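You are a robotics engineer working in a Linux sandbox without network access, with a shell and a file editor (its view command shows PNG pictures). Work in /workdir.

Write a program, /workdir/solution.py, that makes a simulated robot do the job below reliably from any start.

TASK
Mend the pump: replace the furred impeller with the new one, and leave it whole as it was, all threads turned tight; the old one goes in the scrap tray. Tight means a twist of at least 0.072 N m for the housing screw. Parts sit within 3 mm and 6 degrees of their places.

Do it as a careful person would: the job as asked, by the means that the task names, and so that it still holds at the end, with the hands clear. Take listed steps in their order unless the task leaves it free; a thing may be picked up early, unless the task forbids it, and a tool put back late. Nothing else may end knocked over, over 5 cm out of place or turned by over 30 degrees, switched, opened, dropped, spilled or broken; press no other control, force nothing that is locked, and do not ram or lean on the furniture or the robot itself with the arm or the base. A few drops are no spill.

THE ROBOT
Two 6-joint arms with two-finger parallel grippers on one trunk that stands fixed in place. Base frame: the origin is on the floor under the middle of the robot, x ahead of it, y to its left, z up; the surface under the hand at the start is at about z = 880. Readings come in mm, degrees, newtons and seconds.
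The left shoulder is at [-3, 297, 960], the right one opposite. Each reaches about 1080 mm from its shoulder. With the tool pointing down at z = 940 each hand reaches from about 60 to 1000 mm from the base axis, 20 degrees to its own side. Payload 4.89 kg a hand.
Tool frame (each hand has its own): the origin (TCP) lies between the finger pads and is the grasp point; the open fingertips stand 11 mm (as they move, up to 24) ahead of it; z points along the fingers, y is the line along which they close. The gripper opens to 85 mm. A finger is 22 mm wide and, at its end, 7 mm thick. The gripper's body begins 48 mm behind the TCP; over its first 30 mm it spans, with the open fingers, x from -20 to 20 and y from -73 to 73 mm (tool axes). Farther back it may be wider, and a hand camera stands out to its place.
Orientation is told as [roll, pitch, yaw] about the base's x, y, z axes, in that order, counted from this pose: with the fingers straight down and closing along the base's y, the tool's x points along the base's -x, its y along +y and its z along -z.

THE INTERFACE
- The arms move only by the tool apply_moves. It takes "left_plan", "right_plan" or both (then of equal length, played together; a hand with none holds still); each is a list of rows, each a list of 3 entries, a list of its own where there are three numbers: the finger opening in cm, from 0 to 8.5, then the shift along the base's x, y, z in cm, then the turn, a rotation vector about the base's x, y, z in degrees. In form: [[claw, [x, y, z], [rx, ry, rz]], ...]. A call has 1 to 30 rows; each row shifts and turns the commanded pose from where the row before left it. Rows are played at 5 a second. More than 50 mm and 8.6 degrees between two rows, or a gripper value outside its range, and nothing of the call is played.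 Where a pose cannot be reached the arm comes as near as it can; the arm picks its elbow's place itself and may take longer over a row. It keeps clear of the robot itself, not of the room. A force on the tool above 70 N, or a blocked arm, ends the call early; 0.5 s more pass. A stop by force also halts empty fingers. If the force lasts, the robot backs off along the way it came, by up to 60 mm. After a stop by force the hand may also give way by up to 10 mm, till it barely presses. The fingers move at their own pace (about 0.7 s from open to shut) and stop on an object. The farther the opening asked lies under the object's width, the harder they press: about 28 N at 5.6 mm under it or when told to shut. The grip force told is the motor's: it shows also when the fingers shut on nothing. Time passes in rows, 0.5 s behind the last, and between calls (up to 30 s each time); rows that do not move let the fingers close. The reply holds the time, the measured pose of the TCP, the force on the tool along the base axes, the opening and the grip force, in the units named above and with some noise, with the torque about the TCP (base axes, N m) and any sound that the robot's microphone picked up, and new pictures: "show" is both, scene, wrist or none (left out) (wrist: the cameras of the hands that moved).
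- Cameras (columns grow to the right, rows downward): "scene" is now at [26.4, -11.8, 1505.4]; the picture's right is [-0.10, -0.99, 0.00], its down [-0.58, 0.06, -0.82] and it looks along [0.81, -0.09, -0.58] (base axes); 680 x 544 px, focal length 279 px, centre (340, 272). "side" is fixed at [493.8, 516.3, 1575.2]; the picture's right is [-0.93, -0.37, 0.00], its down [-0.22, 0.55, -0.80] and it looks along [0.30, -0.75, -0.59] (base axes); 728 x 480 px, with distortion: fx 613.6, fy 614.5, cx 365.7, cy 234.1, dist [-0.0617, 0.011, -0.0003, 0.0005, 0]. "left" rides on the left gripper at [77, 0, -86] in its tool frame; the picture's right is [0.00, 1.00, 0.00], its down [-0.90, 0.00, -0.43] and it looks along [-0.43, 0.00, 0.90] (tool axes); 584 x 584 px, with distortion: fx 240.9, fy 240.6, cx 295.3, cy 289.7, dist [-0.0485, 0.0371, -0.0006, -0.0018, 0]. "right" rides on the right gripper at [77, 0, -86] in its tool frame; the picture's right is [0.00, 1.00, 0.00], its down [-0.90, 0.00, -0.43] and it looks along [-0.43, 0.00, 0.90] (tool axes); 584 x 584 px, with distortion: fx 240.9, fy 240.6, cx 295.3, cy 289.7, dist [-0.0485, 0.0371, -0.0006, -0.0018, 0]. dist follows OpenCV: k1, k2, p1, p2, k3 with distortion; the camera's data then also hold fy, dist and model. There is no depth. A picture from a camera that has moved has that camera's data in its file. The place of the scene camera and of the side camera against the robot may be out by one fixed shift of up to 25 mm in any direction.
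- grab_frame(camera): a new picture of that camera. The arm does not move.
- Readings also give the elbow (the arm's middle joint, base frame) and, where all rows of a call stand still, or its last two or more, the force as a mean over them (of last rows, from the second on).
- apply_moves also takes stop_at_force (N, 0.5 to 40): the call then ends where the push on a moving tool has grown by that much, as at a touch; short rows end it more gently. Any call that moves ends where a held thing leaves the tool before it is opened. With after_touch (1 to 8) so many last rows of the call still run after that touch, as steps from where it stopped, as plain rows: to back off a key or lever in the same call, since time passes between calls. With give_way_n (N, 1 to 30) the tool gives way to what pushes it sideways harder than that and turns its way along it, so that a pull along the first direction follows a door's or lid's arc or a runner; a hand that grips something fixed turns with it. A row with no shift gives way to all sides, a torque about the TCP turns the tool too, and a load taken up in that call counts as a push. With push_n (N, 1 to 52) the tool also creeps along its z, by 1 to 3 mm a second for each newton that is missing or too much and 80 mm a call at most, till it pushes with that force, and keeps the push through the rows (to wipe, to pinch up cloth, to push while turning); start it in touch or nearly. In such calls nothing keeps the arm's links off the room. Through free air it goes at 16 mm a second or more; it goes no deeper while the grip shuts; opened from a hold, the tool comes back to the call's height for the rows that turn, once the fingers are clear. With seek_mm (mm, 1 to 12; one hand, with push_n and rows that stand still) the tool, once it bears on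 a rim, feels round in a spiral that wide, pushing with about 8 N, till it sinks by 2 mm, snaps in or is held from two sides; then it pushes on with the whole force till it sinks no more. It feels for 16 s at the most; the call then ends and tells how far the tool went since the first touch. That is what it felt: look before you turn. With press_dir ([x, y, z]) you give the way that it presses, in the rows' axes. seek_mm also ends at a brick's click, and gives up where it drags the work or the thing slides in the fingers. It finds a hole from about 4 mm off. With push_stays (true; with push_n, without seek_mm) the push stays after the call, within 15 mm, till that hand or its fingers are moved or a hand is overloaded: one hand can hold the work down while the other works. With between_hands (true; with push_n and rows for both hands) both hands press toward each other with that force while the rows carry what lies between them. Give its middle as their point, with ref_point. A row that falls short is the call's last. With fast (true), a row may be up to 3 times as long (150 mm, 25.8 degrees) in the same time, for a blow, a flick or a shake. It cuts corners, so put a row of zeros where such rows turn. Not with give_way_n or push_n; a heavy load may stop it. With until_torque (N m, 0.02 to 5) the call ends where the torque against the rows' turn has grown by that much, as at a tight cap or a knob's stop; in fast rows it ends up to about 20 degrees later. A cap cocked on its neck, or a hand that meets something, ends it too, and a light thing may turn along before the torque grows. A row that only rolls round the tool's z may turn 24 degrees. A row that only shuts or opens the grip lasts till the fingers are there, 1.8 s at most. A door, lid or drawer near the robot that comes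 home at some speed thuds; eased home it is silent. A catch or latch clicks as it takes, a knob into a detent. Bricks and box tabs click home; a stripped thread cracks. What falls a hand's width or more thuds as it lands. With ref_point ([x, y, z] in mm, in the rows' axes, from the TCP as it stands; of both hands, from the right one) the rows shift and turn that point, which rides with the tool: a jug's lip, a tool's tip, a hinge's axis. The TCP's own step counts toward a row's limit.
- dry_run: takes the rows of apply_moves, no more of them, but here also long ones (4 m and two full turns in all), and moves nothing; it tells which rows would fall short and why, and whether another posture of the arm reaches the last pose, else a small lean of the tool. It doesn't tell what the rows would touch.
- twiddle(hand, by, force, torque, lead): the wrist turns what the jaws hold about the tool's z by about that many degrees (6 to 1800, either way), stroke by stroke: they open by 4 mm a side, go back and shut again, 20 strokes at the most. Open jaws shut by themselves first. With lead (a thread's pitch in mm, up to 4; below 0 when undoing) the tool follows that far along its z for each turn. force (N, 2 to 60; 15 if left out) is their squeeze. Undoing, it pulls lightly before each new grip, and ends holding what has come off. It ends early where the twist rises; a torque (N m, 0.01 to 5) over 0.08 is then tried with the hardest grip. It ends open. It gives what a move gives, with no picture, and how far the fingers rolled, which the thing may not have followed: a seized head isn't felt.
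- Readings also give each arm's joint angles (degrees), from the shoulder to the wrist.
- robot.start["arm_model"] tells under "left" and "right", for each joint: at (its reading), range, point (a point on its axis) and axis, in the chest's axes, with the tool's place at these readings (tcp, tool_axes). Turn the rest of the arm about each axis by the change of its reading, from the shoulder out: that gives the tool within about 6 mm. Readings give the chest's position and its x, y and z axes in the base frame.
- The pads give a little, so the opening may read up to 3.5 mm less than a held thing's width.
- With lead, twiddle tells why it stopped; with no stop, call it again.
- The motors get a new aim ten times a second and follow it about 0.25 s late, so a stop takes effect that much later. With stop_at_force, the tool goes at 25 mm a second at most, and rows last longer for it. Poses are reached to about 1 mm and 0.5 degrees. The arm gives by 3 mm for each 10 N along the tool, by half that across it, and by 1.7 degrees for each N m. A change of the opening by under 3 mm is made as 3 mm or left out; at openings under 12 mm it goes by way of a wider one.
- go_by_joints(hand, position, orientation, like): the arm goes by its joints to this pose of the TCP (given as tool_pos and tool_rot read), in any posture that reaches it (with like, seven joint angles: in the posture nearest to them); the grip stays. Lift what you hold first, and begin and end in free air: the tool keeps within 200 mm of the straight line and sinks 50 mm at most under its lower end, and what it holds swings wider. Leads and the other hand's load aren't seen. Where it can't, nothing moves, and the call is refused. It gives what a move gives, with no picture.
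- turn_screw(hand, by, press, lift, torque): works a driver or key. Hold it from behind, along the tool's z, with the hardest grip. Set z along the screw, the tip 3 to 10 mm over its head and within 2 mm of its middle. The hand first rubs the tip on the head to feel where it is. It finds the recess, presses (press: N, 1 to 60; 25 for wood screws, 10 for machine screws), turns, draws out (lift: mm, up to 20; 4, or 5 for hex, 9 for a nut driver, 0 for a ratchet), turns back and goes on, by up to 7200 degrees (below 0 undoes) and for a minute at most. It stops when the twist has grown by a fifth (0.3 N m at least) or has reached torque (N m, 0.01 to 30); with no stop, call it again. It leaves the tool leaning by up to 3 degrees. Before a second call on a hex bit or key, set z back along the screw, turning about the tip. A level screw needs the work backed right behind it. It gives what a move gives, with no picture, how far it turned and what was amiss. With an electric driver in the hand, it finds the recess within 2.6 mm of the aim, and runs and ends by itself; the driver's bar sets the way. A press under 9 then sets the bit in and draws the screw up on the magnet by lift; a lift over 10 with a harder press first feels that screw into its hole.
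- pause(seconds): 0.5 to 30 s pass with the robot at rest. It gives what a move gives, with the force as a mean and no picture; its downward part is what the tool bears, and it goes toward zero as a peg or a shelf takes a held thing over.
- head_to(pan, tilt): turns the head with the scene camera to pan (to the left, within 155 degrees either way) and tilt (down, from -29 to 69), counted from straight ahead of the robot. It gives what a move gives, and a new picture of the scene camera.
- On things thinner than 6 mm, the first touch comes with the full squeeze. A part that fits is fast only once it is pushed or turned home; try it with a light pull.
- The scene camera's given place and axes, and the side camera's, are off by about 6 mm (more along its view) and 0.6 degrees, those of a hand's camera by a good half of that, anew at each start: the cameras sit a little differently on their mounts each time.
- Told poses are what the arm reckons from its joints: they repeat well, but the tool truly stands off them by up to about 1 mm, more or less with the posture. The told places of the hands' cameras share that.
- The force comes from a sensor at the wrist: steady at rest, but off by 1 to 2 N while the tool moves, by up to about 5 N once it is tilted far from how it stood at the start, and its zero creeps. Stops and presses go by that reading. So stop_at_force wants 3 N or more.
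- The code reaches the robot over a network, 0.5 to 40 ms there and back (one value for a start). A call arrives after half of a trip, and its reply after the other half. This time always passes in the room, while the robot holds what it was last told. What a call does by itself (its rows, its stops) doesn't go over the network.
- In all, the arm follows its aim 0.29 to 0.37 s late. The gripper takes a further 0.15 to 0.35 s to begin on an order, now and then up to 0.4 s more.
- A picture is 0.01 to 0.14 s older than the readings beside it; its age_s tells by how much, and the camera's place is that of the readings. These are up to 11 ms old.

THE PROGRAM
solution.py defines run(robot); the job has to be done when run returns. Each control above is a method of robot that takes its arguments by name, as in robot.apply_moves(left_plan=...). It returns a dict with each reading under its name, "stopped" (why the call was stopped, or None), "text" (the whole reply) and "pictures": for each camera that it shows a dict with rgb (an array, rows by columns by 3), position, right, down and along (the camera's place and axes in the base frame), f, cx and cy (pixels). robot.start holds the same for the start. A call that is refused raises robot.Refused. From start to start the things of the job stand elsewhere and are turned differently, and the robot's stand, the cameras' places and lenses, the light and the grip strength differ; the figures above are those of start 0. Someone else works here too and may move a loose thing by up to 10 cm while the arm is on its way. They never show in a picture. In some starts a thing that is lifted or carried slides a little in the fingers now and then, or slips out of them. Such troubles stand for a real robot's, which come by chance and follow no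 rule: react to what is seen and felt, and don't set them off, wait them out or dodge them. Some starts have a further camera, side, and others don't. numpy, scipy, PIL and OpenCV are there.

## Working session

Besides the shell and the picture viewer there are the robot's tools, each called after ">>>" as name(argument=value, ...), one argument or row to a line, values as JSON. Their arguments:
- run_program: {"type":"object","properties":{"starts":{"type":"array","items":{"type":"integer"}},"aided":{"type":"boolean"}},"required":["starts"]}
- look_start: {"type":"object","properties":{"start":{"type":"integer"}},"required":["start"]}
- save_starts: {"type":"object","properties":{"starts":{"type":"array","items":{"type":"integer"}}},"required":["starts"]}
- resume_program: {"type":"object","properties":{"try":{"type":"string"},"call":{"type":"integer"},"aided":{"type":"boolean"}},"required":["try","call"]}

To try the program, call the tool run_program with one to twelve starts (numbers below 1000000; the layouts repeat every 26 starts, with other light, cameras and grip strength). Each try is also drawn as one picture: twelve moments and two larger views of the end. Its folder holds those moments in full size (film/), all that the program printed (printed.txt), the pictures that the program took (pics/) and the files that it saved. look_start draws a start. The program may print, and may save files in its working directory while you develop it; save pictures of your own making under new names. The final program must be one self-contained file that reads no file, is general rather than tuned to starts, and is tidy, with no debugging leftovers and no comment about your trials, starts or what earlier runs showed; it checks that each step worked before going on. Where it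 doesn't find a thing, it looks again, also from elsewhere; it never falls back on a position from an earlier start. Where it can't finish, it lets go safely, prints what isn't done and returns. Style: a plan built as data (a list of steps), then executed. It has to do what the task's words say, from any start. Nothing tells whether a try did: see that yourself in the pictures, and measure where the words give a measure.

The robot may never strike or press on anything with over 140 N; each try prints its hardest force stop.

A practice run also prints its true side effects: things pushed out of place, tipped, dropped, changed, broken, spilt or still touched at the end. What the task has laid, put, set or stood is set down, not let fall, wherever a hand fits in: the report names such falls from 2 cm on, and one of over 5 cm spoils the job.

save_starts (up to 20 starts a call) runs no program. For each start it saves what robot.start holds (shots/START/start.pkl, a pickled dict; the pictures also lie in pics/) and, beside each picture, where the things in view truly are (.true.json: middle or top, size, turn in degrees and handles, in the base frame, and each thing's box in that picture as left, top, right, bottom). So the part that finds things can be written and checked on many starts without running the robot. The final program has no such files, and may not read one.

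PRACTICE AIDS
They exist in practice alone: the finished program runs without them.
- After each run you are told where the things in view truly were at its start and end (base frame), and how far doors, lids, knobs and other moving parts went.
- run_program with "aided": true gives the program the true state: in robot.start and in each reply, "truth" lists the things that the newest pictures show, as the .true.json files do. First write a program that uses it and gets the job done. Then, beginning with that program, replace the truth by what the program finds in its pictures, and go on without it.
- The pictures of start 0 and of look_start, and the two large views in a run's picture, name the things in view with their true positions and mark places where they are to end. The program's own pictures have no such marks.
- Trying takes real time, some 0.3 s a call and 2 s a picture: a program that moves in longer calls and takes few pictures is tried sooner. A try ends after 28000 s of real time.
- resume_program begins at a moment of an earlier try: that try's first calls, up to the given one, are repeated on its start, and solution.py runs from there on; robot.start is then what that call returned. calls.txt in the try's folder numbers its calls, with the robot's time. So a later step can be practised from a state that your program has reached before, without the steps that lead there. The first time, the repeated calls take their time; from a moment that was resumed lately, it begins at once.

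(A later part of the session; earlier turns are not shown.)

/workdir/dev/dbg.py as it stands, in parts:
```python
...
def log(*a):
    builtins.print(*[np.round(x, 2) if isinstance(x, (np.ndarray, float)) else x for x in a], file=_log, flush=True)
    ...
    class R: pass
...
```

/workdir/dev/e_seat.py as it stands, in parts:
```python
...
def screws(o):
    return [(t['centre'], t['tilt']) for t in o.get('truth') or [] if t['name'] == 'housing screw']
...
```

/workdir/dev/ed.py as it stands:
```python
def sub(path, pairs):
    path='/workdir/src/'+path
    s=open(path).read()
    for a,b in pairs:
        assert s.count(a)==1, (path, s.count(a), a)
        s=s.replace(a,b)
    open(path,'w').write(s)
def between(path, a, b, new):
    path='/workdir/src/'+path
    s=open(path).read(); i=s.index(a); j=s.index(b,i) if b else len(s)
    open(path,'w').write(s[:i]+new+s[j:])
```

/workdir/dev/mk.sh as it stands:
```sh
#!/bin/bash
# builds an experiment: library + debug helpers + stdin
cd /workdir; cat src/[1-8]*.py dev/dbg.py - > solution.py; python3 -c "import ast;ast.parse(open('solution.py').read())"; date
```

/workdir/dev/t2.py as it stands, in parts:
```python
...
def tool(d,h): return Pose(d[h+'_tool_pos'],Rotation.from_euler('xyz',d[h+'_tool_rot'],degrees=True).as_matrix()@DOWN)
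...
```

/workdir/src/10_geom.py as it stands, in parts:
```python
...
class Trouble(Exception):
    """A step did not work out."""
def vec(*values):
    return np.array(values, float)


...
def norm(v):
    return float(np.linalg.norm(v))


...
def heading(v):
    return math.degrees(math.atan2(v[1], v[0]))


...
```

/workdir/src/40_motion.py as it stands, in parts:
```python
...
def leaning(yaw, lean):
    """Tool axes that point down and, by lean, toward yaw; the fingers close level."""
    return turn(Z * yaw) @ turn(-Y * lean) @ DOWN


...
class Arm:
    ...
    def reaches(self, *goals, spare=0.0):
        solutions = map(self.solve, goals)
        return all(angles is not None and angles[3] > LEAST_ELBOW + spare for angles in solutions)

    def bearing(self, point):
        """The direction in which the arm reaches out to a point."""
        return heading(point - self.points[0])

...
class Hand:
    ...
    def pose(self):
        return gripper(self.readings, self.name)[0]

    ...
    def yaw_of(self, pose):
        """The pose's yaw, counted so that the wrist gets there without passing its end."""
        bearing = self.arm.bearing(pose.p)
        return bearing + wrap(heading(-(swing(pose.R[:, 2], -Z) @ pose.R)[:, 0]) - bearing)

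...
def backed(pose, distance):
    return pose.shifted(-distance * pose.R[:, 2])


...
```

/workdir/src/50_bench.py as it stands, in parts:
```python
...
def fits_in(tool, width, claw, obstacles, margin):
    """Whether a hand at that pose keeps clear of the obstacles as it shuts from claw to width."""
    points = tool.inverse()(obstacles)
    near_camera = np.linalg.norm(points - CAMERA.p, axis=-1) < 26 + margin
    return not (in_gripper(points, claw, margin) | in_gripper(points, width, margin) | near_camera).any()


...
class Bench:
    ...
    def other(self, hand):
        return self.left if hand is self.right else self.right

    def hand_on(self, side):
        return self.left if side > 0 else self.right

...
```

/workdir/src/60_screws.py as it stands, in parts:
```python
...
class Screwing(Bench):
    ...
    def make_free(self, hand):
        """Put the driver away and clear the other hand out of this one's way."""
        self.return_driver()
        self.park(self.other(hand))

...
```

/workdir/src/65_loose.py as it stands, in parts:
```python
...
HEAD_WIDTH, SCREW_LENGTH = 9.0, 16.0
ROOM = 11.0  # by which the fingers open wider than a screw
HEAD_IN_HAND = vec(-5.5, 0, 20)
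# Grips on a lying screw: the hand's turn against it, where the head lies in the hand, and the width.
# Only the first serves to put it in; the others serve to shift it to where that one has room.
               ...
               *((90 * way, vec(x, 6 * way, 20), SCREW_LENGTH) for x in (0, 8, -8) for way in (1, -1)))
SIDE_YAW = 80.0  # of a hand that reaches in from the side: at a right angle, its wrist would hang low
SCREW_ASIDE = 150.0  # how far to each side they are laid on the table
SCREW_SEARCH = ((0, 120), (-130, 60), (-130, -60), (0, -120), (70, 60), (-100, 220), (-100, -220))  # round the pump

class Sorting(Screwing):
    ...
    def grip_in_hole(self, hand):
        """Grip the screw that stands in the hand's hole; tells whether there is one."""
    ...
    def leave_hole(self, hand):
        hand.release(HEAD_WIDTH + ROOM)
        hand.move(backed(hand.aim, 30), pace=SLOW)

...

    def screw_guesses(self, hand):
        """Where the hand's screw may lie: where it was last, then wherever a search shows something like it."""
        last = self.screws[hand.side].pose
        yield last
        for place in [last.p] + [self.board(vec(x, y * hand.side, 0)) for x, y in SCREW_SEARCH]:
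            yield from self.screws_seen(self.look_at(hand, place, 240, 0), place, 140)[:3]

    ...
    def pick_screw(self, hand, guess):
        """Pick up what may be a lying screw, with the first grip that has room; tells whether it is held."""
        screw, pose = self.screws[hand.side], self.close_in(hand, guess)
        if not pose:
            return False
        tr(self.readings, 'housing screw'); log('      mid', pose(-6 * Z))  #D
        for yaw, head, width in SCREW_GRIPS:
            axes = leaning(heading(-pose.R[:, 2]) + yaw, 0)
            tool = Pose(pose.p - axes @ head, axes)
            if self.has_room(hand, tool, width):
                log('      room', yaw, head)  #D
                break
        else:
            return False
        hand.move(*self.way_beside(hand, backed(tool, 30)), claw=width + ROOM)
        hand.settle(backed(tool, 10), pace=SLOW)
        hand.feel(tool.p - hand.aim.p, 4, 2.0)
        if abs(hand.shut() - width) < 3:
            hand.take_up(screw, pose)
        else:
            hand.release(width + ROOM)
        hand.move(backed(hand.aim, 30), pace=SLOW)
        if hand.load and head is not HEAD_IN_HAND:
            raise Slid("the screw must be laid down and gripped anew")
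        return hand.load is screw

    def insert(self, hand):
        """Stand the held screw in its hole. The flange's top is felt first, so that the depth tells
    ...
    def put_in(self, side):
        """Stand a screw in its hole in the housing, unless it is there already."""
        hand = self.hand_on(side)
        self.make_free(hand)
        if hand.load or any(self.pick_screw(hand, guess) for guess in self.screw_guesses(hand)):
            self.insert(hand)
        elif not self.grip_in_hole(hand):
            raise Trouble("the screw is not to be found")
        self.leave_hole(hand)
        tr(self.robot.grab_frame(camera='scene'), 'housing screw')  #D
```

```bash
cd /workdir && python3 - <<'E'
import sys; sys.path.insert(0,'dev')
from ed import *
between('65_loose.py','# Grips on a lying screw','SIDE_YAW =','''PAD_SPOTS = ((0, 0, 20), (0, 7, 20), (0, -7, 20), (35, 8, 21), (-35, -8, 21))  # the hand's lean; x and z of the head
# Grips on a lying screw: the hand's turn against it, its lean, where the head lies in the hand, and the width.
# Only the first serves to put it in; the others serve to shift it to where that one has room.
SCREW_GRIPS = ((0, 0, HEAD_IN_HAND, HEAD_WIDTH),
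               *((yaw, lean, vec(x, 0, z), HEAD_WIDTH) for lean, x, z in PAD_SPOTS for yaw in (0, 180)),
               *((90 * way, lean, vec(x, 6 * way, z), SCREW_LENGTH) for lean, x, z in PAD_SPOTS for way in (1, -1)))
''')
sub('65_loose.py',[
("SCREW_SEARCH = ((0, 120), (-130, 60), (-130, -60), (0, -120), (70, 60), (-100, 220), (-100, -220))  # round the pump",
 "SCREW_SEARCH = ((0, 120), (-130, 60), (-100, 220), (70, 60), (-130, -60), (0, -120))  # places round the pump"),
('''    def screw_guesses(self, hand):
        """Where the hand's screw may lie: where it was last, then wherever a search shows something like it."""
        last = self.screws[hand.side].pose
        yield last
        for place in [last.p] + [self.board(vec(x, y * hand.side, 0)) for x, y in SCREW_SEARCH]:
''','''    def screw_guesses(self, hand, first):
        """Poses of what looks like a screw, round a first place and then all round the pump."""
        for place in [first] + [self.board(vec(x, y * hand.side, 0)) for x, y in SCREW_SEARCH]:
'''),
('''        for yaw, head, width in SCREW_GRIPS:
            axes = leaning(heading(-pose.R[:, 2]) + yaw, 0)
''','''        for yaw, lean, head, width in SCREW_GRIPS:
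            axes = leaning(heading(-pose.R[:, 2]) + yaw, lean)
'''),
("log('      room', yaw, head)","log('      room', yaw, lean, head)"),
('''        hand = self.hand_on(side)
        self.make_free(hand)
        if hand.load or any(self.pick_screw(hand, guess) for guess in self.screw_guesses(hand)):
            self.insert(hand)
        elif not self.grip_in_hole(hand):
            raise Trouble("the screw is not to be found")
        self.leave_hole(hand)
''','''        hand, last = self.hand_on(side), self.screws[side].pose
        self.make_free(hand)
        if not hand.load and not self.pick_screw(hand, last):
            in_hole = self.grip_in_hole(hand)
            self.leave_hole(hand)
            if in_hole:
                return
            if not any(self.pick_screw(hand, guess) for guess in self.screw_guesses(hand, last.p)):
                raise Trouble("the screw is not to be found")
        self.insert(hand)
        self.leave_hole(hand)
'''),
('''        return all(fits_in(backed(tool, rise), width, width + ROOM, obstacles, 2.0) for rise in (0, 30, 60)) \\
            and abs(hand.yaw_of(tool) - hand.arm.bearing(tool.p)) < 130 and hand.arm.reaches(tool, backed(tool, 30))
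''','''        return all(fits_in(backed(tool, rise), width, width + ROOM, obstacles, 2.0) for rise in (0, 30, 60)) \\
            and abs(hand.yaw_of(tool) - hand.arm.bearing(tool.p)) < 130 and hand.arm.reaches(tool, backed(tool, 30)) \\
            and norm((tool.p - self.other(hand).aim.p)[:2]) > 200
'''),
])
E
cat dev/mock.py | head -150
```

```text
"""Kinematic stand-in for the robot: checks logic and reach only."""
import sys, os, json, glob, pickle, builtins
os.makedirs('/tmp/mock', exist_ok=True); os.chdir('/tmp/mock')
for _f in sorted(glob.glob('/workdir/src/*.py')) + ['/workdir/dev/dbg.py']: exec(compile(open(_f).read(), _f, 'exec'))
def save(*a): pass
cv2.imwrite = lambda *a: None
def solid(profile): return np.vstack([circle(z * Z, np.interp(z, *np.array(profile).T), count=36)[:, :3] for z in np.r_[np.arange(0, profile[-1][0], 5), np.array(profile)[:, 0]]])
HULL = dict(housing=np.vstack([solid(HOUSING), rectangle(50, 56, 5)[:, :3]] + [circle((x, 0, 35), 14, axes=(Y, Z), count=16)[:, :3] for x in (-68, -55, -42)]), strainer=solid(STRAINER), old=solid(IMPELLER), new=solid(IMPELLER),
            tray=rectangle(*TRAY_HALF, TRAY_TOP)[:, :3], driver=solid(DRIVER), motor=np.vstack([rectangle(50, 56, z)[:, :3] for z in (0, -15, -30)]),
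            card=np.vstack([line((158 + z * .35, -140, z), (158 + z * .35, 300, z), X, gap=15)[:, :3] for z in range(0, 260, 15)]))
class Refused(Exception): pass
class Mock:
    Refused = Refused
    def __init__(self, s, events=()):
        d = pickle.load(open(f'/workdir/shots/{s}/start.pkl', 'rb')); self.start = d; self.t = 0; self.calls = 0; self.pics = 0
        T = {}
        for f in glob.glob(f'/workdir/shots/{s}/pics/*.true.json'):
            for t in json.load(open(f))['things']: T[t['name']] = t
        h = T['pump housing']['centre']; self.board = upright((h[0] + 9, h[1], 890))
        self.pump = self.board.shifted(Z * 66)
        c = T.get('cross screwdriver', dict(centre=self.board((60, -175, 15)), yaw=-90)); yaw = c['yaw']
        drv = Pose((0, 0, 0), turn(Z * (yaw + 90)) @ turn(X * 93.2)); drv.p = vec(*c['centre'][:2], 907) - drv.R[:, 2] * vec(102, 102, 0)
        n = T.get('new impeller', dict(centre=self.board((-30, -140, 13)), tilt=0, foot_top_z=[890]))
        new = Pose((*n['centre'][:2], n['foot_top_z'][0]))
        if n['tilt'] > 5: R = turn(Y * -n['tilt']); new = Pose(vec(*n['centre']) - R @ Z * 13.5, R)
        tr_ = T.get('drainpump scrap') or T.get('scrap tray')
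        tray = upright((*(tr_.get('top') or tr_['centre'])[:2], 890), tr_['yaw']) if tr_ else self.board @ upright((10, 180, 0), 90)
        self.th = dict(housing=self.pump, strainer=self.pump, old=self.pump, new=new, tray=tray, driver=drv)
        self.th['s0'], self.th['s1'] = (Pose(self.pump(p + Z * 12)) for p in SCREWS)
        self.screw = [6.8, 6.8]; self.over = [0, 0]
        chest = Pose(d['chest position'], np.array(d['chest axes'], float).T)
        self.arm = {n: Arm(d['arm_model'][n], chest) for n in ('left', 'right')}
        self.cmd = {n: gripper(d, n)[0] for n in self.arm}; self.op = {n: 85. for n in self.arm}
        self.q = {n: self.arm[n].at for n in self.arm}; self.hold = {n: None for n in self.arm}
        self.events = list(events); self.F = 0; self.Tq = 0; self.push = 0
    def reply(self, stopped=None, show=()):
        self.calls += 1
        r = dict(t=round(self.t, 1), stopped=stopped, text='', pictures={})
        for n, c in self.cmd.items():
            c = c.shifted(Z * self.push) if self.hold[n] else c
            r[n + '_tool_pos'] = list(np.round(c.p, 1)); r[n + '_tool_rot'] = list(Rotation.from_matrix(c.R @ DOWN.T).as_euler('xyz', degrees=True))
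            r[n + '_opening'] = self.op[n]; r[n + '_wrist_force'] = [0, 0, self.push * 3]; r[n + '_wrist_torque'] = list(-c.R[:, 2] * self.Tq); r[n + '_grip_force'] = 0
            r[n + '_joint angles'] = list(np.round(self.q[n], 1))
            if n in show:
                self.pics += 1
                cam = c @ CAMERA
                r['pictures'][n] = dict(rgb=np.full((584, 584, 3), 120, np.uint8), position=cam.p, right=cam.R[:, 0], down=cam.R[:, 1], along=cam.R[:, 2], f=240, cx=292, cy=292)
        return r
    def head_to(self, pan, tilt):
        r = self.reply(); r['pictures']['scene'] = self.start['pictures']['scene']; return r
    def grab_frame(self, camera): return self.reply()
    def pause(self, seconds): self.t += seconds; return self.reply()
    def support(self, name, p):
        if name == 'driver': return 907
        if name in ('s0', 's1'): return 968 if min(norm((p - self.pump(q))[:2]) for q in SCREWS) < 1.5 else 975 if norm((p - self.pump.p)[:2]) < 56 else 894.5 if p[0] > self.board.p[0] - 75 else 884.5
        if norm((p - self.pump.p)[:2]) < 30: return 956
        if norm((p - self.th['tray'].p)[:2]) < 30: return 894
        return 890 if p[0] > self.board.p[0] - 75 else 880
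    def clearance(self, n, tool):
        held = [h[0] for h in self.hold.values() if h]
        def warn(what):
            if (what, n) != self.last or self.t > self.last_t + 3: builtins.print('   CLOSE', n, what, round(self.t), np.round(tool.p - self.pump.p))
            self.last, self.last_t = (what, n), self.t
        pts = {k: self.th[k](HULL[k]) for k in self.th if k not in held and k in HULL}
        pts['motor'] = self.pump(HULL['motor']); pts['card'] = self.board(HULL['card'])
        for k, p in pts.items():
            local = tool.inverse()(p); local = local[(np.abs(local[:, :2]).max(axis=1) > 20) | (local[:, 2] < -30)] if k != 'motor' else local
            if k in ('old', 'strainer', 'new') and norm(self.th[k].p - self.th['housing'].p) < 20: continue
            if k == 'driver' and abs(tool.inverse()(self.th[k](Z * 60))[1]) < 4: continue
            if not fits_in(Pose(), self.op[n], self.op[n], local, 2.0): warn(k)
        if self.hold[n] and self.hold[n][0] == 'driver':
            d = tool @ self.hold[n][1]
            for k, p in pts.items():
                q = d.inverse()(p); r = np.interp(q[:, 2], *np.array(DRIVER).T, -99, -99)
                if (np.hypot(q[:, 0], q[:, 1]) < r + 4.5).any() and not (k in ('housing', 'motor') and min(norm((self.pump.inverse()(d(TIP)) - s)[:2]) for s in SCREWS) < 4): warn('driver-' + k)
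        o = 'left' if n == 'right' else 'right'
        mine = tool(np.vstack([rectangle(37, 57, z, gap=12)[:, :3] for z in range(-50, -250, -20)] + [CAMERA.p + 26 * v for v in np.vstack([np.eye(3), -np.eye(3)])]))
        if not fits_in(self.cmd[o], self.op[o], self.op[o], mine, 3.0): warn('other hand')
    last, last_t = None, 0
    def apply_moves(self, left_plan=None, right_plan=None, show=None, stop_at_force=None, until_torque=None, ref_point=None, push_n=None, seek_mm=None, press_dir=None):
        n, plan = ('left', left_plan) if left_plan else ('right', right_plan); assert 1 <= len(plan) <= 30
        json.dumps([plan, ref_point]); stopped = None
        ref = self.cmd[n].R.T @ np.array(ref_point) if ref_point else np.zeros(3)
        c = self.cmd[n]
        for claw, sh, by in plan:
            sh = np.array(sh) * 10; new = c.turned(turn(by), c(ref)).shifted(sh); roll = np.array(by) @ c.R[:, 2]
            pure = norm(np.array(by) - roll * c.R[:, 2]) < 0.3 and norm(sh) < .01
            if norm(new.p - c.p) > 50 or norm(by) > (24 if pure else 8.6): raise AssertionError(('row too long', sh, by))
            c = new
        for claw, sh, by in plan:
            sh = np.array(sh) * 10; c = self.cmd[n]; new = c.turned(turn(by), c(ref)).shifted(sh)
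            self.t += max(0.2, norm(sh) / 25 if stop_at_force else 0)
            q = self.arm[n].solve(new)
            if q is None: builtins.print('   UNREACHABLE', n, np.round(new.p), round(self.t)); stopped = 'fell short'; break
            if abs(q[6]) > 172 or abs(q[6] - self.q[n][6]) > 60: builtins.print('   WRIST', n, q[6], self.q[n][6], round(self.t))
            if q[3] < 9: builtins.print('   ELBOW', n, q[3], round(self.t))
            self.q[n] = q; self.cmd[n] = new; self.push = 0
            if not self.hold[n] and stop_at_force:
                b = new.inverse()(self.th['driver'].p)
                if norm(b[:2]) < 5 and b[2] < -49.3: self.cmd[n] = new = backed(new, -49.3 - b[2]); stopped = 'palm'
            for t in (0.5, 1.0): self.clearance(n, Pose(c.p + t * (new.p - c.p), turn(np.array(by) * t) @ c.R))
            if self.hold[n]:
                name, rel = self.hold[n]; pose = new @ rel
                if name == 'driver' and abs(pose.R[2, 2]) > .9:
                    for k, s in enumerate(SCREWS):
                        tip = self.pump.inverse()(pose(TIP)) - s
                        if norm(tip[:2]) < 2 and tip[2] < self.screw[k] + 1:
                            self.push = max(0, self.screw[k] - tip[2]); roll = np.array(by) @ new.R[:, 2]
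                            v = self.screw[k] - roll / 280 * .6
                            if v < 6.8: self.over[k] += roll
                            self.Tq = self.over[k] * .0065; self.screw[k] = min(12.0, max(6.8, v))
                            if stop_at_force or until_torque and self.Tq > until_torque: stopped = 'touch'
                    if not self.push: self.Tq = 0
                elif name in ('s0', 's1') and not stop_at_force: self.push = max(0, self.support(name, pose.p) - pose.p[2])
                elif pose.p[2] < self.support(name, pose.p) - .01 and sh[2] < 0:
                    self.cmd[n] = new = new.shifted(Z * (self.support(name, pose.p) - pose.p[2])); stopped = 'touch'
                if name == 'housing' and sh[2] > 0 and min(self.screw) < 11.8 and pose.p[2] < 965: stopped = 'stuck'; self.cmd[n] = new = c
                self.th[name] = new @ rel
                if claw > 1: self.hold[n] = None
                if self.events and self.events[0][0] == name and self.th[name].p[2] > self.events[0][1]:
                    self.events.pop(0); self.hold[n] = None; p = self.th[name]; builtins.print('   (slips)', name)
                    self.th[name] = upright((*p.p[:2], self.support(name, p.p)), p.yaw) if name != 'driver' else Pose((650, p.p[1] + 50, 897), turn(Z * 20) @ turn(X * 93.2))
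            elif claw == 0:
                for name in ('s0', 's1'):
                    if norm(new(HEAD_IN_HAND) - self.th[name].p) < 3: self.hold[n] = (name, new.inverse() @ self.th[name]); self.op[n] = 8.7
                for name, w, z in (('housing', 32, (60, 90)), ('strainer', 16, (35, 52)), ('old', 16, (14, 29)), ('new', 16, (14, 29)), ('driver', 30, (10, 100))):
                    pts = self.th[name].inverse()(new(np.outer(np.arange(0, 22, 2), Z)))
                    if ((np.hypot(*pts.T[:2]) < 5) & (pts[:, 2] > z[0]) & (pts[:, 2] < z[1])).any():
                        self.hold[n] = (name, new.inverse() @ self.th[name]); self.op[n] = w; break
            if not self.hold[n]: self.op[n] = claw * 10
            if stopped: break
        self.t += .5
        return self.reply(stopped, (n,) if show else ())
KEY = {'housing': 'housing', 'strainer': 'strainer', 'furred impeller': 'old', 'new impeller': 'new', 'scrap tray': 'tray', 'screwdriver': 'driver'}
def fit_pose(views, shape, guess, spread=LEVEL, reaches=()):
    for v in views: v.past_grippers(shape, guess)((v.pose.inverse() @ guess).inverse().p)
    true = {board_shape: M.board, housing_shape: M.th['housing'], driver_shape: M.th['driver'], plate_shape: M.pump, bare_plate_shape: M.pump}[shape]
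    return true, .8
def scan(view, shape, *a): return [M.board]
def fit(terms, spread, reaches=()):
    for v, shape, seen in terms: shape(seen(np.zeros(len(spread))).inverse().p)
    return np.zeros(len(spread)), [.8] * len(terms)
def tfit(self, views, guess, spread):
    p = M.th[KEY[self.name]]
    return (p, .8) if norm(p.p - guess.p) < 8 and views[-1].inside(views[-1].pixels(p.p)) else (guess, .1)
def tdetect(self, view, place, span):
    p = M.th[KEY[self.name]]
    return (p, .8) if np.abs(p.p - place)[:2].max() < span and view.inside(view.pixels(p.p)) else (Pose(place), .1)
Thing.fit, Thing.detect, Driver.detect, Housing.detect = tfit, tdetect, tdetect, tdetect
def _sight(view, floor, span):
```

```bash
cd /workdir && time python3 dev/mock.py "[0,3]" "[]" 2>&1 | tail -20; dev/mk.sh < /dev/null; grep -c INJECT solution.py
```

```text
start 0
   CLOSE right new 338 [-114. -145.  -48.]
Done: the pump has its new impeller and both screws are tight.
   t 956 calls 500 pics 106 [np.float64(6.877136212022342), np.float64(6.877142653424282)] {'housing': [795.0, -120.0, 956.0], 'strainer': [795.0, -120.0, 956.0], 'old': [825.0, 3.0, 894.0], 'new': [795.0, -120.0, 956.0], 'tray': [825.0, 3.0, 890.0], 'driver': [855.0, -193.0, 907.0], 's0': [795.0, -72.0, 968.0], 's1': [795.0, -168.0, 968.0]}
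start 3
Done: the pump has its new impeller and both screws are tight.
   t 868 calls 452 pics 98 [np.float64(6.877142267594556), np.float64(6.877142543378933)] {'housing': [745.0, 80.0, 956.0], 'strainer': [745.0, 80.0, 956.0], 'old': [755.0, 270.0, 894.0], 'new': [745.0, 80.0, 956.0], 'tray': [755.0, 270.0, 890.0], 'driver': [805.0, 7.0, 907.0], 's0': [745.0, 128.0, 968.0], 's1': [745.0, 32.0, 968.0]}
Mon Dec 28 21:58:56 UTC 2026
0
real	0m52.683s
user	0m52.390s
sys	0m0.121s
```

>>> run_program(
  starts=[224,225,226,227,228,229,230,231,232,233,234,235],
)

```text
start 224: the program ran to its end; ended at 1148 s after 570 calls; force stops 0; side effects: none; picture: runs/056_start224/film.png
truly, at the start (base frame, mm): new impeller middle [712.0, -97.0, 901.0], turned 9.0 degrees; strainer middle [795.0, 30.0, 981.0], turned -90.0 degrees; pump housing middle [786.0, 30.0, 998.0], turned -90.0 degrees; housing screw middle [795.0, -18.0, 957.0], turned -90.0 degrees; drainpump scrap top [793.0, 168.0, 894.0], turned -96.0 degrees
truly, at the end (base frame, mm): new impeller middle [794.0, 30.0, 969.0], turned 32.0 degrees; strainer middle [794.0, 31.0, 981.0], turned -90.0 degrees; pump housing middle [785.0, 30.0, 998.0], turned -90.0 degrees; housing screw middle [794.0, -18.0, 957.0], turned 71.0 degrees; furred impeller middle [792.0, 168.0, 907.0], turned -66.0 degrees; drainpump scrap top [793.0, 168.0, 894.0], turned -96.0 degrees; scrap tray middle [793.0, 168.0, 904.0], turned -96.0 degrees; cross screwdriver middle [856.0, -144.0, 898.0], turned -92.0 degrees; washed stamp middle [950.0, -310.0, 915.0], turned -90.0 degrees
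truly, parts that move: ticket printer power switch turns from 0 (shut) to 24 (open) degrees: -0 at the start, -0 to -0 on the way, -0 at the end; ticket printer print key slides from 0 (shut) to 3 (open) mm: -0 at the start, -0 to -0 on the way, -0 at the end; ticket printer lid turns from 0 (shut) to 95 (open) degrees: -0 at the start, -0 to -0 on the way, -0 at the end; tickets drawer slides from 0 (shut) to 390 (open) mm: 0 at the start, 0 to 0 on the way, 0 at the end
Trying to undo the left screw: the screwdriver has slipped out of the right hand.
[ WARN:0@1012.815] global loadsave.cpp:1063 imwrite_ Unsupported depth image for selected encoder is fallbacked to CV_8U.
Trying to fit the new impeller: the new impeller does not sit right.
Done: the pump has its new impeller and both screws are tight.

start 225: the program ran to its end; ended at 1256 s after 617 calls; force stops 0; side effects: none; picture: runs/056_start225/film.png
truly, at the start (base frame, mm): new impeller middle [737.0, -286.0, 903.0], turned -107.0 degrees; strainer middle [795.0, -120.0, 981.0], turned -90.0 degrees; pump housing middle [786.0, -120.0, 998.0], turned -90.0 degrees; housing screw middle [795.0, -72.0, 957.0], turned -90.0 degrees; housing screw middle [795.0, -168.0, 957.0], turned -90.0 degrees; furred impeller middle [795.0, -120.0, 969.0], turned -90.0 degrees; drainpump scrap top [805.0, 70.0, 894.0], turned -90.0 degrees; scrap tray middle [805.0, 70.0, 904.0], turned -90.0 degrees
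truly, at the end (base frame, mm): new impeller middle [795.0, -120.0, 969.0], turned -87.0 degrees; strainer middle [794.0, -120.0, 981.0], turned -90.0 degrees; pump housing middle [786.0, -119.0, 998.0], turned -91.0 degrees; housing screw middle [796.0, -72.0, 957.0], turned 120.0 degrees; housing screw middle [795.0, -168.0, 957.0], turned 111.0 degrees; furred impeller middle [804.0, 71.0, 907.0], turned -62.0 degrees; drainpump scrap top [805.0, 70.0, 894.0], turned -90.0 degrees; cross screwdriver middle [855.0, -295.0, 905.0], turned -92.0 degrees; pump motor middle [795.0, -120.0, 934.0], turned -90.0 degrees; drain pump job board middle [805.0, -120.0, 893.0], turned -90.0 degrees; washed stamp middle [950.0, -460.0, 915.0], turned -90.0 degrees; scrap tray middle [805.0, 70.0, 904.0], turned -90.0 degrees
truly, parts that move: ticket printer power switch turns from 0 (shut) to 24 (open) degrees: -0 at the start, -0 to -0 on the way, -0 at the end; ticket printer lid turns from 0 (shut) to 95 (open) degrees: -0 at the start, -0 to -0 on the way, -0 at the end; tickets drawer slides from 0 (shut) to 390 (open) mm: 0 at the start, 0 to 0 on the way, 0 at the end; ticket printer print key slides from 0 (shut) to 3 (open) mm: -0 at the start, -0 to -0 on the way, -0 at the end
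[ WARN:0@1067.884] global loadsave.cpp:1063 imwrite_ Unsupported depth image for selected encoder is fallbacked to CV_8U.
Done: the pump has its new impeller and both screws are tight.

start 226: the program ran to its end; ended at 1123 s after 547 calls; force stops 0; side effects: none; picture: runs/056_start226/film.png
truly, at the start (base frame, mm): new impeller middle [751.0, -79.0, 903.0], turned -169.0 degrees; pump housing middle [786.0, 30.0, 998.0], turned -90.0 degrees; housing screw middle [795.0, -18.0, 957.0], turned -90.0 degrees; drainpump scrap top [805.0, 220.0, 894.0], turned -90.0 degrees; scrap tray middle [805.0, 220.0, 904.0], turned -90.0 degrees
truly, at the end (base frame, mm): new impeller middle [795.0, 31.0, 969.0], turned -149.0 degrees; pump housing middle [786.0, 31.0, 998.0], turned -90.0 degrees; housing screw middle [795.0, -17.0, 957.0], turned 87.0 degrees; furred impeller middle [805.0, 220.0, 907.0], turned -60.0 degrees; drainpump scrap top [805.0, 220.0, 894.0], turned -90.0 degrees; scrap tray middle [805.0, 220.0, 904.0], turned -90.0 degrees; cross screwdriver middle [857.0, -144.0, 905.0], turned -91.0 degrees; washed stamp middle [950.0, -310.0, 915.0], turned -90.0 degrees
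truly, parts that move: ticket printer power switch turns from 0 (shut) to 24 (open) degrees: -0 at the start, -0 to -0 on the way, -0 at the end; ticket printer lid turns from 0 (shut) to 95 (open) degrees: -0 at the start, -0 to -0 on the way, -0 at the end; ticket printer print key slides from 0 (shut) to 3 (open) mm: -0 at the start, -0 to -0 on the way, -0 at the end; tickets drawer slides from 0 (shut) to 390 (open) mm: 0 at the start, 0 to 0 on the way, 0 at the end
[ WARN:0@964.068] global loadsave.cpp:1063 imwrite_ Unsupported depth image for selected encoder is fallbacked to CV_8U.
Done: the pump has its new impeller and both screws are tight.

start 227: the program ran to its end; ended at 967 s after 440 calls; force stops 2, the hardest at 70 N; side effects: none; picture: runs/056_start227/film.png
truly, at the start (base frame, mm): new impeller middle [775.0, -150.0, 903.0], turned -90.0 degrees; strainer middle [795.0, -20.0, 981.0], turned -90.0 degrees; pump housing middle [786.0, -20.0, 998.0], turned -90.0 degrees; housing screw middle [795.0, 28.0, 957.0], turned -90.0 degrees; housing screw middle [795.0, -68.0, 957.0], turned -90.0 degrees; furred impeller middle [795.0, -20.0, 969.0], turned -90.0 degrees; drainpump scrap top [805.0, 170.0, 894.0], turned -90.0 degrees; pump motor middle [795.0, -20.0, 934.0], turned -90.0 degrees; cross screwdriver middle [855.0, -195.0, 905.0], turned -90.0 degrees; drain pump job board middle [805.0, -20.0, 893.0], turned -90.0 degrees
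truly, at the end (base frame, mm): new impeller middle [795.0, -19.0, 969.0], turned -90.0 degrees; strainer middle [795.0, -21.0, 981.0], turned -89.0 degrees; pump housing middle [786.0, -20.0, 998.0], turned -90.0 degrees; housing screw middle [795.0, 28.0, 962.0], turned -172.0 degrees; housing screw middle [691.0, -206.0, 888.0], turned -178.0 degrees; furred impeller middle [807.0, 170.0, 907.0], turned -62.0 degrees; drainpump scrap top [805.0, 170.0, 894.0], turned -90.0 degrees; scrap tray middle [805.0, 170.0, 904.0], turned -90.0 degrees; cross screwdriver middle [857.0, -193.0, 905.0], turned -91.0 degrees; washed stamp middle [950.0, -360.0, 915.0], turned -90.0 degrees
truly, parts that move: ticket printer power switch turns from 0 (shut) to 24 (open) degrees: -0 at the start, -0 to -0 on the way, -0 at the end; ticket printer lid turns from 0 (shut) to 95 (open) degrees: -0 at the start, -0 to -0 on the way, -0 at the end; tickets drawer slides from 0 (shut) to 390 (open) mm: 0 at the start, 0 to 0 on the way, 0 at the end; ticket printer print key slides from 0 (shut) to 3 (open) mm: -0 at the start, -0 to -0 on the way, -0 at the end
[ WARN:0@1012.443] global loadsave.cpp:1063 imwrite_ Unsupported depth image for selected encoder is fallbacked to CV_8U.
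Trying to put in the right screw: the screw has slipped out of the right hand.
Trying to put in the right screw: the screw is not to be found.
Trying to put in the right screw: the right hand was stopped on its way: stopped in row 13 (right hand): the force on the tool passed its limit at 70 N (the readings are from after the stop); the commanded pose is now the measured one.
Trying to put in the right screw: the right hand was stopped on its way: stopped in row 11 (right hand): the force on the tool passed its limit at 70 N (the readings are from after the stop); the commanded pose is now the measured one.
Trying to put in the right screw: the right hand fell short of its goal.
Not done: put in the right screw; tighten the left screw; tighten the right screw; put the screwdriver back; clear the hands.

start 228: the program ran to its end; ended at 1316 s after 604 calls; force stops 0; side effects: none; picture: runs/056_start228/film.png
truly, at the start (base frame, mm): new impeller middle [710.0, -173.0, 901.0], turned -37.0 degrees; pump housing middle [786.0, -20.0, 998.0], turned -90.0 degrees; housing screw middle [795.0, 28.0, 957.0], turned -90.0 degrees; drainpump scrap top [805.0, 170.0, 894.0], turned -90.0 degrees
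truly, at the end (base frame, mm): new impeller middle [794.0, -20.0, 969.0], turned -31.0 degrees; pump housing middle [785.0, -20.0, 998.0], turned -90.0 degrees; housing screw middle [795.0, 28.0, 957.0], turned 105.0 degrees; housing screw middle [794.0, -68.0, 957.0], turned 112.0 degrees; furred impeller middle [806.0, 168.0, 907.0], turned -66.0 degrees; drainpump scrap top [805.0, 170.0, 894.0], turned -90.0 degrees; scrap tray middle [805.0, 170.0, 904.0], turned -90.0 degrees; cross screwdriver middle [857.0, -196.0, 905.0], turned -90.0 degrees; washed stamp middle [950.0, -360.0, 915.0], turned -90.0 degrees
truly, parts that move: ticket printer power switch turns from 0 (shut) to 24 (open) degrees: -0 at the start, -0 to -0 on the way, -0 at the end; ticket printer print key slides from 0 (shut) to 3 (open) mm: -0 at the start, -0 to -0 on the way, -0 at the end; ticket printer lid turns from 0 (shut) to 95 (open) degrees: -0 at the start, -0 to -0 on the way, -0 at the end; tickets drawer slides from 0 (shut) to 390 (open) mm: 0 at the start, 0 to 0 on the way, 0 at the end
Trying to undo the left screw: the screwdriver has slipped out of the right hand.
[ WARN:0@1109.277] global loadsave.cpp:1063 imwrite_ Unsupported depth image for selected encoder is fallbacked to CV_8U.
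Done: the pump has its new impeller and both screws are tight.

start 229: the program ran to its end; ended at 1205 s after 575 calls; force stops 0; side effects: none; picture: runs/056_start229/film.png
truly, at the start (base frame, mm): new impeller middle [775.0, -150.0, 903.0], turned -90.0 degrees; pump housing middle [786.0, -20.0, 998.0], turned -90.0 degrees; housing screw middle [795.0, 28.0, 957.0], turned -90.0 degrees; housing screw middle [795.0, -68.0, 957.0], turned -90.0 degrees; drainpump scrap top [787.0, 125.0, 894.0], turned 161.0 degrees; pump motor middle [795.0, -20.0, 934.0], turned -90.0 degrees
truly, at the end (base frame, mm): new impeller middle [796.0, -20.0, 969.0], turned -90.0 degrees; pump housing middle [787.0, -20.0, 998.0], turned -90.0 degrees; housing screw middle [795.0, 28.0, 957.0], turned 136.0 degrees; housing screw middle [795.0, -68.0, 957.0], turned 144.0 degrees; furred impeller middle [786.0, 125.0, 907.0], turned -109.0 degrees; drainpump scrap top [787.0, 125.0, 894.0], turned 161.0 degrees; scrap tray middle [787.0, 125.0, 904.0], turned 161.0 degrees; cross screwdriver middle [856.0, -194.0, 905.0], turned -90.0 degrees; washed stamp middle [950.0, -360.0, 915.0], turned -90.0 degrees
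truly, parts that move: ticket printer power switch turns from 0 (shut) to 24 (open) degrees: -0 at the start, -0 to -0 on the way, -0 at the end; ticket printer print key slides from 0 (shut) to 3 (open) mm: -0 at the start, -0 to -0 on the way, -0 at the end; ticket printer lid turns from 0 (shut) to 95 (open) degrees: -0 at the start, -0 to -0 on the way, -0 at the end; tickets drawer slides from 0 (shut) to 390 (open) mm: 0 at the start, 0 to 0 on the way, 0 at the end
[ WARN:0@1048.459] global loadsave.cpp:1063 imwrite_ Unsupported depth image for selected encoder is fallbacked to CV_8U.
Done: the pump has its new impeller and both screws are tight.

start 230: the program ran to its end; ended at 1113 s after 513 calls; force stops 0; side effects: none; picture: runs/056_start230/film.png
truly, at the start (base frame, mm): new impeller middle [725.0, -50.0, 903.0], turned -90.0 degrees; pump housing middle [736.0, 80.0, 998.0], turned -90.0 degrees; housing screw middle [745.0, 128.0, 957.0], turned -90.0 degrees; housing screw middle [745.0, 32.0, 957.0], turned -90.0 degrees; drainpump scrap top [755.0, 270.0, 894.0], turned -90.0 degrees; scrap tray middle [755.0, 270.0, 904.0], turned -90.0 degrees; pump motor middle [745.0, 80.0, 934.0], turned -90.0 degrees
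truly, at the end (base frame, mm): new impeller middle [745.0, 79.0, 969.0], turned -90.0 degrees; pump housing middle [737.0, 79.0, 998.0], turned -90.0 degrees; housing screw middle [745.0, 31.0, 957.0], turned 66.0 degrees; furred impeller middle [755.0, 270.0, 907.0], turned -61.0 degrees; drainpump scrap top [755.0, 270.0, 894.0], turned -90.0 degrees; scrap tray middle [755.0, 270.0, 904.0], turned -90.0 degrees; pump motor middle [745.0, 79.0, 934.0], turned -90.0 degrees; washed stamp middle [900.0, -260.0, 915.0], turned -90.0 degrees; drain pump job board middle [755.0, 80.0, 893.0], turned -90.0 degrees; cross screwdriver middle [807.0, -95.0, 905.0], turned -91.0 degrees
truly, parts that move: ticket printer power switch turns from 0 (shut) to 24 (open) degrees: -0 at the start, -0 to -0 on the way, -0 at the end; ticket printer print key slides from 0 (shut) to 3 (open) mm: -0 at the start, -0 to -0 on the way, -0 at the end; ticket printer lid turns from 0 (shut) to 95 (open) degrees: -0 at the start, -0 to -0 on the way, -0 at the end; tickets drawer slides from 0 (shut) to 390 (open) mm: 0 at the start, 0 to 0 on the way, 0 at the end
[ WARN:0@953.037] global loadsave.cpp:1063 imwrite_ Unsupported depth image for selected encoder is fallbacked to CV_8U.
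Done: the pump has its new impeller and both screws are tight.

start 231: the program ran to its end; ended at 1308 s after 619 calls; force stops 0; side effects: none; picture: runs/056_start231/film.png
truly, at the start (base frame, mm): new impeller middle [755.0, -219.0, 903.0], turned -124.0 degrees; pump housing middle [786.0, -70.0, 998.0], turned -90.0 degrees; housing screw middle [795.0, -22.0, 957.0], turned -90.0 degrees; drainpump scrap top [805.0, 120.0, 894.0], turned -90.0 degrees
truly, at the end (base frame, mm): new impeller middle [795.0, -71.0, 969.0], turned -90.0 degrees; pump housing middle [787.0, -70.0, 998.0], turned -91.0 degrees; housing screw middle [796.0, -22.0, 957.0], turned -24.0 degrees; housing screw middle [795.0, -118.0, 957.0], turned 95.0 degrees; furred impeller middle [806.0, 119.0, 907.0], turned -59.0 degrees; drainpump scrap top [805.0, 120.0, 894.0], turned -90.0 degrees; cross screwdriver middle [856.0, -244.0, 905.0], turned -90.0 degrees; scrap tray middle [805.0, 120.0, 904.0], turned -90.0 degrees; pump motor middle [796.0, -70.0, 934.0], turned -90.0 degrees; washed stamp middle [950.0, -410.0, 915.0], turned -90.0 degrees
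truly, parts that move: ticket printer power switch turns from 0 (shut) to 24 (open) degrees: -0 at the start, -0 to -0 on the way, -0 at the end; ticket printer print key slides from 0 (shut) to 3 (open) mm: -0 at the start, -0 to -0 on the way, -0 at the end; ticket printer lid turns from 0 (shut) to 95 (open) degrees: -0 at the start, -0 to -0 on the way, -0 at the end; tickets drawer slides from 0 (shut) to 390 (open) mm: 0 at the start, 0 to 0 on the way, 0 at the end
[ WARN:0@1031.151] global loadsave.cpp:1063 imwrite_ Unsupported depth image for selected encoder is fallbacked to CV_8U.
Trying to fit the strainer: the strainer does not sit right.
Done: the pump has its new impeller and both screws are tight.

start 232: the program ran to its end; ended at 1224 s after 569 calls; force stops 0; side effects: none; picture: runs/056_start232/film.png
truly, at the start (base frame, mm): new impeller middle [772.0, -243.0, 903.0], turned 126.0 degrees; pump housing middle [836.0, -120.0, 998.0], turned -90.0 degrees; housing screw middle [845.0, -168.0, 957.0], turned -90.0 degrees; drainpump scrap top [855.0, 70.0, 894.0], turned -90.0 degrees
truly, at the end (base frame, mm): new impeller middle [845.0, -119.0, 969.0], turned 151.0 degrees; pump housing middle [836.0, -119.0, 998.0], turned -90.0 degrees; housing screw middle [845.0, -72.0, 957.0], turned 119.0 degrees; housing screw middle [845.0, -168.0, 957.0], turned 139.0 degrees; furred impeller middle [857.0, 70.0, 907.0], turned -63.0 degrees; drainpump scrap top [855.0, 70.0, 894.0], turned -90.0 degrees; cross screwdriver middle [906.0, -294.0, 905.0], turned -90.0 degrees; pump motor middle [845.0, -120.0, 934.0], turned -90.0 degrees; drain pump job board middle [855.0, -120.0, 893.0], turned -90.0 degrees
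truly, parts that move: ticket printer power switch turns from 0 (shut) to 24 (open) degrees: -0 at the start, -0 to -0 on the way, -0 at the end; ticket printer print key slides from 0 (shut) to 3 (open) mm: -0 at the start, -0 to -0 on the way, -0 at the end; ticket printer lid turns from 0 (shut) to 95 (open) degrees: -0 at the start, -0 to -0 on the way, -0 at the end; tickets drawer slides from 0 (shut) to 390 (open) mm: 0 at the start, 0 to 0 on the way, 0 at the end
[ WARN:0@1047.201] global loadsave.cpp:1063 imwrite_ Unsupported depth image for selected encoder is fallbacked to CV_8U.
Done: the pump has its new impeller and both screws are tight.

start 233: the program ran to its end; ended at 1096 s after 540 calls; force stops 0; side effects: none; picture: runs/056_start233/film.png
truly, at the start (base frame, mm): new impeller middle [690.0, -24.0, 903.0], turned -101.0 degrees; strainer middle [745.0, 80.0, 981.0], turned -90.0 degrees; pump housing middle [736.0, 80.0, 998.0], turned -90.0 degrees; housing screw middle [745.0, 128.0, 957.0], turned -90.0 degrees; housing screw middle [745.0, 32.0, 957.0], turned -90.0 degrees; furred impeller middle [745.0, 80.0, 969.0], turned -90.0 degrees; drainpump scrap top [755.0, 270.0, 894.0], turned -90.0 degrees; scrap tray middle [755.0, 270.0, 904.0], turned -90.0 degrees
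truly, at the end (base frame, mm): new impeller middle [745.0, 80.0, 969.0], turned -29.0 degrees; strainer middle [745.0, 80.0, 981.0], turned -90.0 degrees; pump housing middle [735.0, 81.0, 998.0], turned -90.0 degrees; housing screw middle [745.0, 128.0, 957.0], turned 90.0 degrees; housing screw middle [745.0, 32.0, 957.0], turned 81.0 degrees; furred impeller middle [756.0, 271.0, 907.0], turned -63.0 degrees; drainpump scrap top [755.0, 270.0, 894.0], turned -90.0 degrees; scrap tray middle [755.0, 270.0, 904.0], turned -90.0 degrees; pump motor middle [745.0, 80.0, 934.0], turned -90.0 degrees; washed stamp middle [900.0, -260.0, 915.0], turned -90.0 degrees; drain pump job board middle [755.0, 80.0, 893.0], turned -90.0 degrees; cross screwdriver middle [807.0, -96.0, 905.0], turned -92.0 degrees
truly, parts that move: ticket printer power switch turns from 0 (shut) to 24 (open) degrees: -0 at the start, -0 to -0 on the way, -0 at the end; ticket printer print key slides from 0 (shut) to 3 (open) mm: -0 at the start, -0 to -0 on the way, -0 at the end; tickets drawer slides from 0 (shut) to 390 (open) mm: 0 at the start, 0 to 0 on the way, 0 at the end
[ WARN:0@951.212] global loadsave.cpp:1063 imwrite_ Unsupported depth image for selected encoder is fallbacked to CV_8U.
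Done: the pump has its new impeller and both screws are tight.

start 234: the program ran to its end; ended at 1318 s after 635 calls; force stops 0; side effects: none; picture: runs/056_start234/film.png
truly, at the start (base frame, mm): new impeller middle [709.0, -297.0, 901.0], turned 110.0 degrees; pump housing middle [786.0, -120.0, 998.0], turned -90.0 degrees; housing screw middle [795.0, -72.0, 957.0], turned -90.0 degrees; drainpump scrap top [825.0, 3.0, 894.0], turned -179.0 degrees
truly, at the end (base frame, mm): new impeller middle [795.0, -120.0, 969.0], turned 151.0 degrees; pump housing middle [786.0, -121.0, 998.0], turned -90.0 degrees; housing screw middle [795.0, -72.0, 957.0], turned 125.0 degrees; housing screw middle [795.0, -168.0, 957.0], turned -8.0 degrees; furred impeller middle [825.0, 3.0, 907.0], turned -89.0 degrees; drainpump scrap top [825.0, 3.0, 894.0], turned -179.0 degrees; cross screwdriver middle [856.0, -295.0, 905.0], turned -91.0 degrees; pump motor middle [795.0, -120.0, 934.0], turned -90.0 degrees; drain pump job board middle [805.0, -120.0, 893.0], turned -90.0 degrees; washed stamp middle [950.0, -460.0, 915.0], turned -90.0 degrees
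truly, parts that move: ticket printer power switch turns from 0 (shut) to 24 (open) degrees: -0 at the start, -0 to -0 on the way, -0 at the end; ticket printer print key slides from 0 (shut) to 3 (open) mm: -0 at the start, -0 to -0 on the way, -0 at the end; ticket printer lid turns from 0 (shut) to 95 (open) degrees: -0 at the start, -0 to -0 on the way, -0 at the end; tickets drawer slides from 0 (shut) to 390 (open) mm: 0 at the start, 0 to 0 on the way, 0 at the end
[ WARN:0@1030.022] global loadsave.cpp:1063 imwrite_ Unsupported depth image for selected encoder is fallbacked to CV_8U.
Trying to put in the right screw: the screw must be laid down and gripped anew.
Done: the pump has its new impeller and both screws are tight.

start 235: the program ran to its end; ended at 1154 s after 531 calls; force stops 0; side effects: none; picture: runs/056_start235/film.png
truly, at the start (base frame, mm): new impeller middle [710.0, -114.0, 901.0], turned -84.0 degrees; strainer middle [795.0, 30.0, 981.0], turned -90.0 degrees; pump housing middle [786.0, 30.0, 998.0], turned -90.0 degrees; housing screw middle [795.0, 78.0, 957.0], turned -90.0 degrees; housing screw middle [795.0, -18.0, 957.0], turned -90.0 degrees; furred impeller middle [795.0, 30.0, 969.0], turned -90.0 degrees; drainpump scrap top [805.0, 220.0, 894.0], turned -90.0 degrees; scrap tray middle [805.0, 220.0, 904.0], turned -90.0 degrees
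truly, at the end (base frame, mm): new impeller middle [796.0, 29.0, 969.0], turned -85.0 degrees; strainer middle [796.0, 29.0, 981.0], turned -90.0 degrees; pump housing middle [787.0, 29.0, 998.0], turned -90.0 degrees; housing screw middle [796.0, 77.0, 957.0], turned 81.0 degrees; housing screw middle [796.0, -19.0, 957.0], turned 85.0 degrees; furred impeller middle [805.0, 220.0, 907.0], turned -61.0 degrees; drainpump scrap top [805.0, 220.0, 894.0], turned -90.0 degrees; scrap tray middle [805.0, 220.0, 904.0], turned -90.0 degrees; cross screwdriver middle [856.0, -146.0, 905.0], turned -91.0 degrees; washed stamp middle [950.0, -310.0, 915.0], turned -90.0 degrees
truly, parts that move: ticket printer power switch turns from 0 (shut) to 24 (open) degrees: -0 at the start, -0 to -0 on the way, -0 at the end; ticket printer lid turns from 0 (shut) to 95 (open) degrees: -0 at the start, -0 to -0 on the way, -0 at the end; ticket printer print key slides from 0 (shut) to 3 (open) mm: -0 at the start, -0 to -0 on the way, -0 at the end; tickets drawer slides from 0 (shut) to 390 (open) mm: 0 at the start, 0 to 0 on the way, 0 at the end
[ WARN:0@975.989] global loadsave.cpp:1063 imwrite_ Unsupported depth image for selected encoder is fallbacked to CV_8U.
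Done: the pump has its new impeller and both screws are tight.
```

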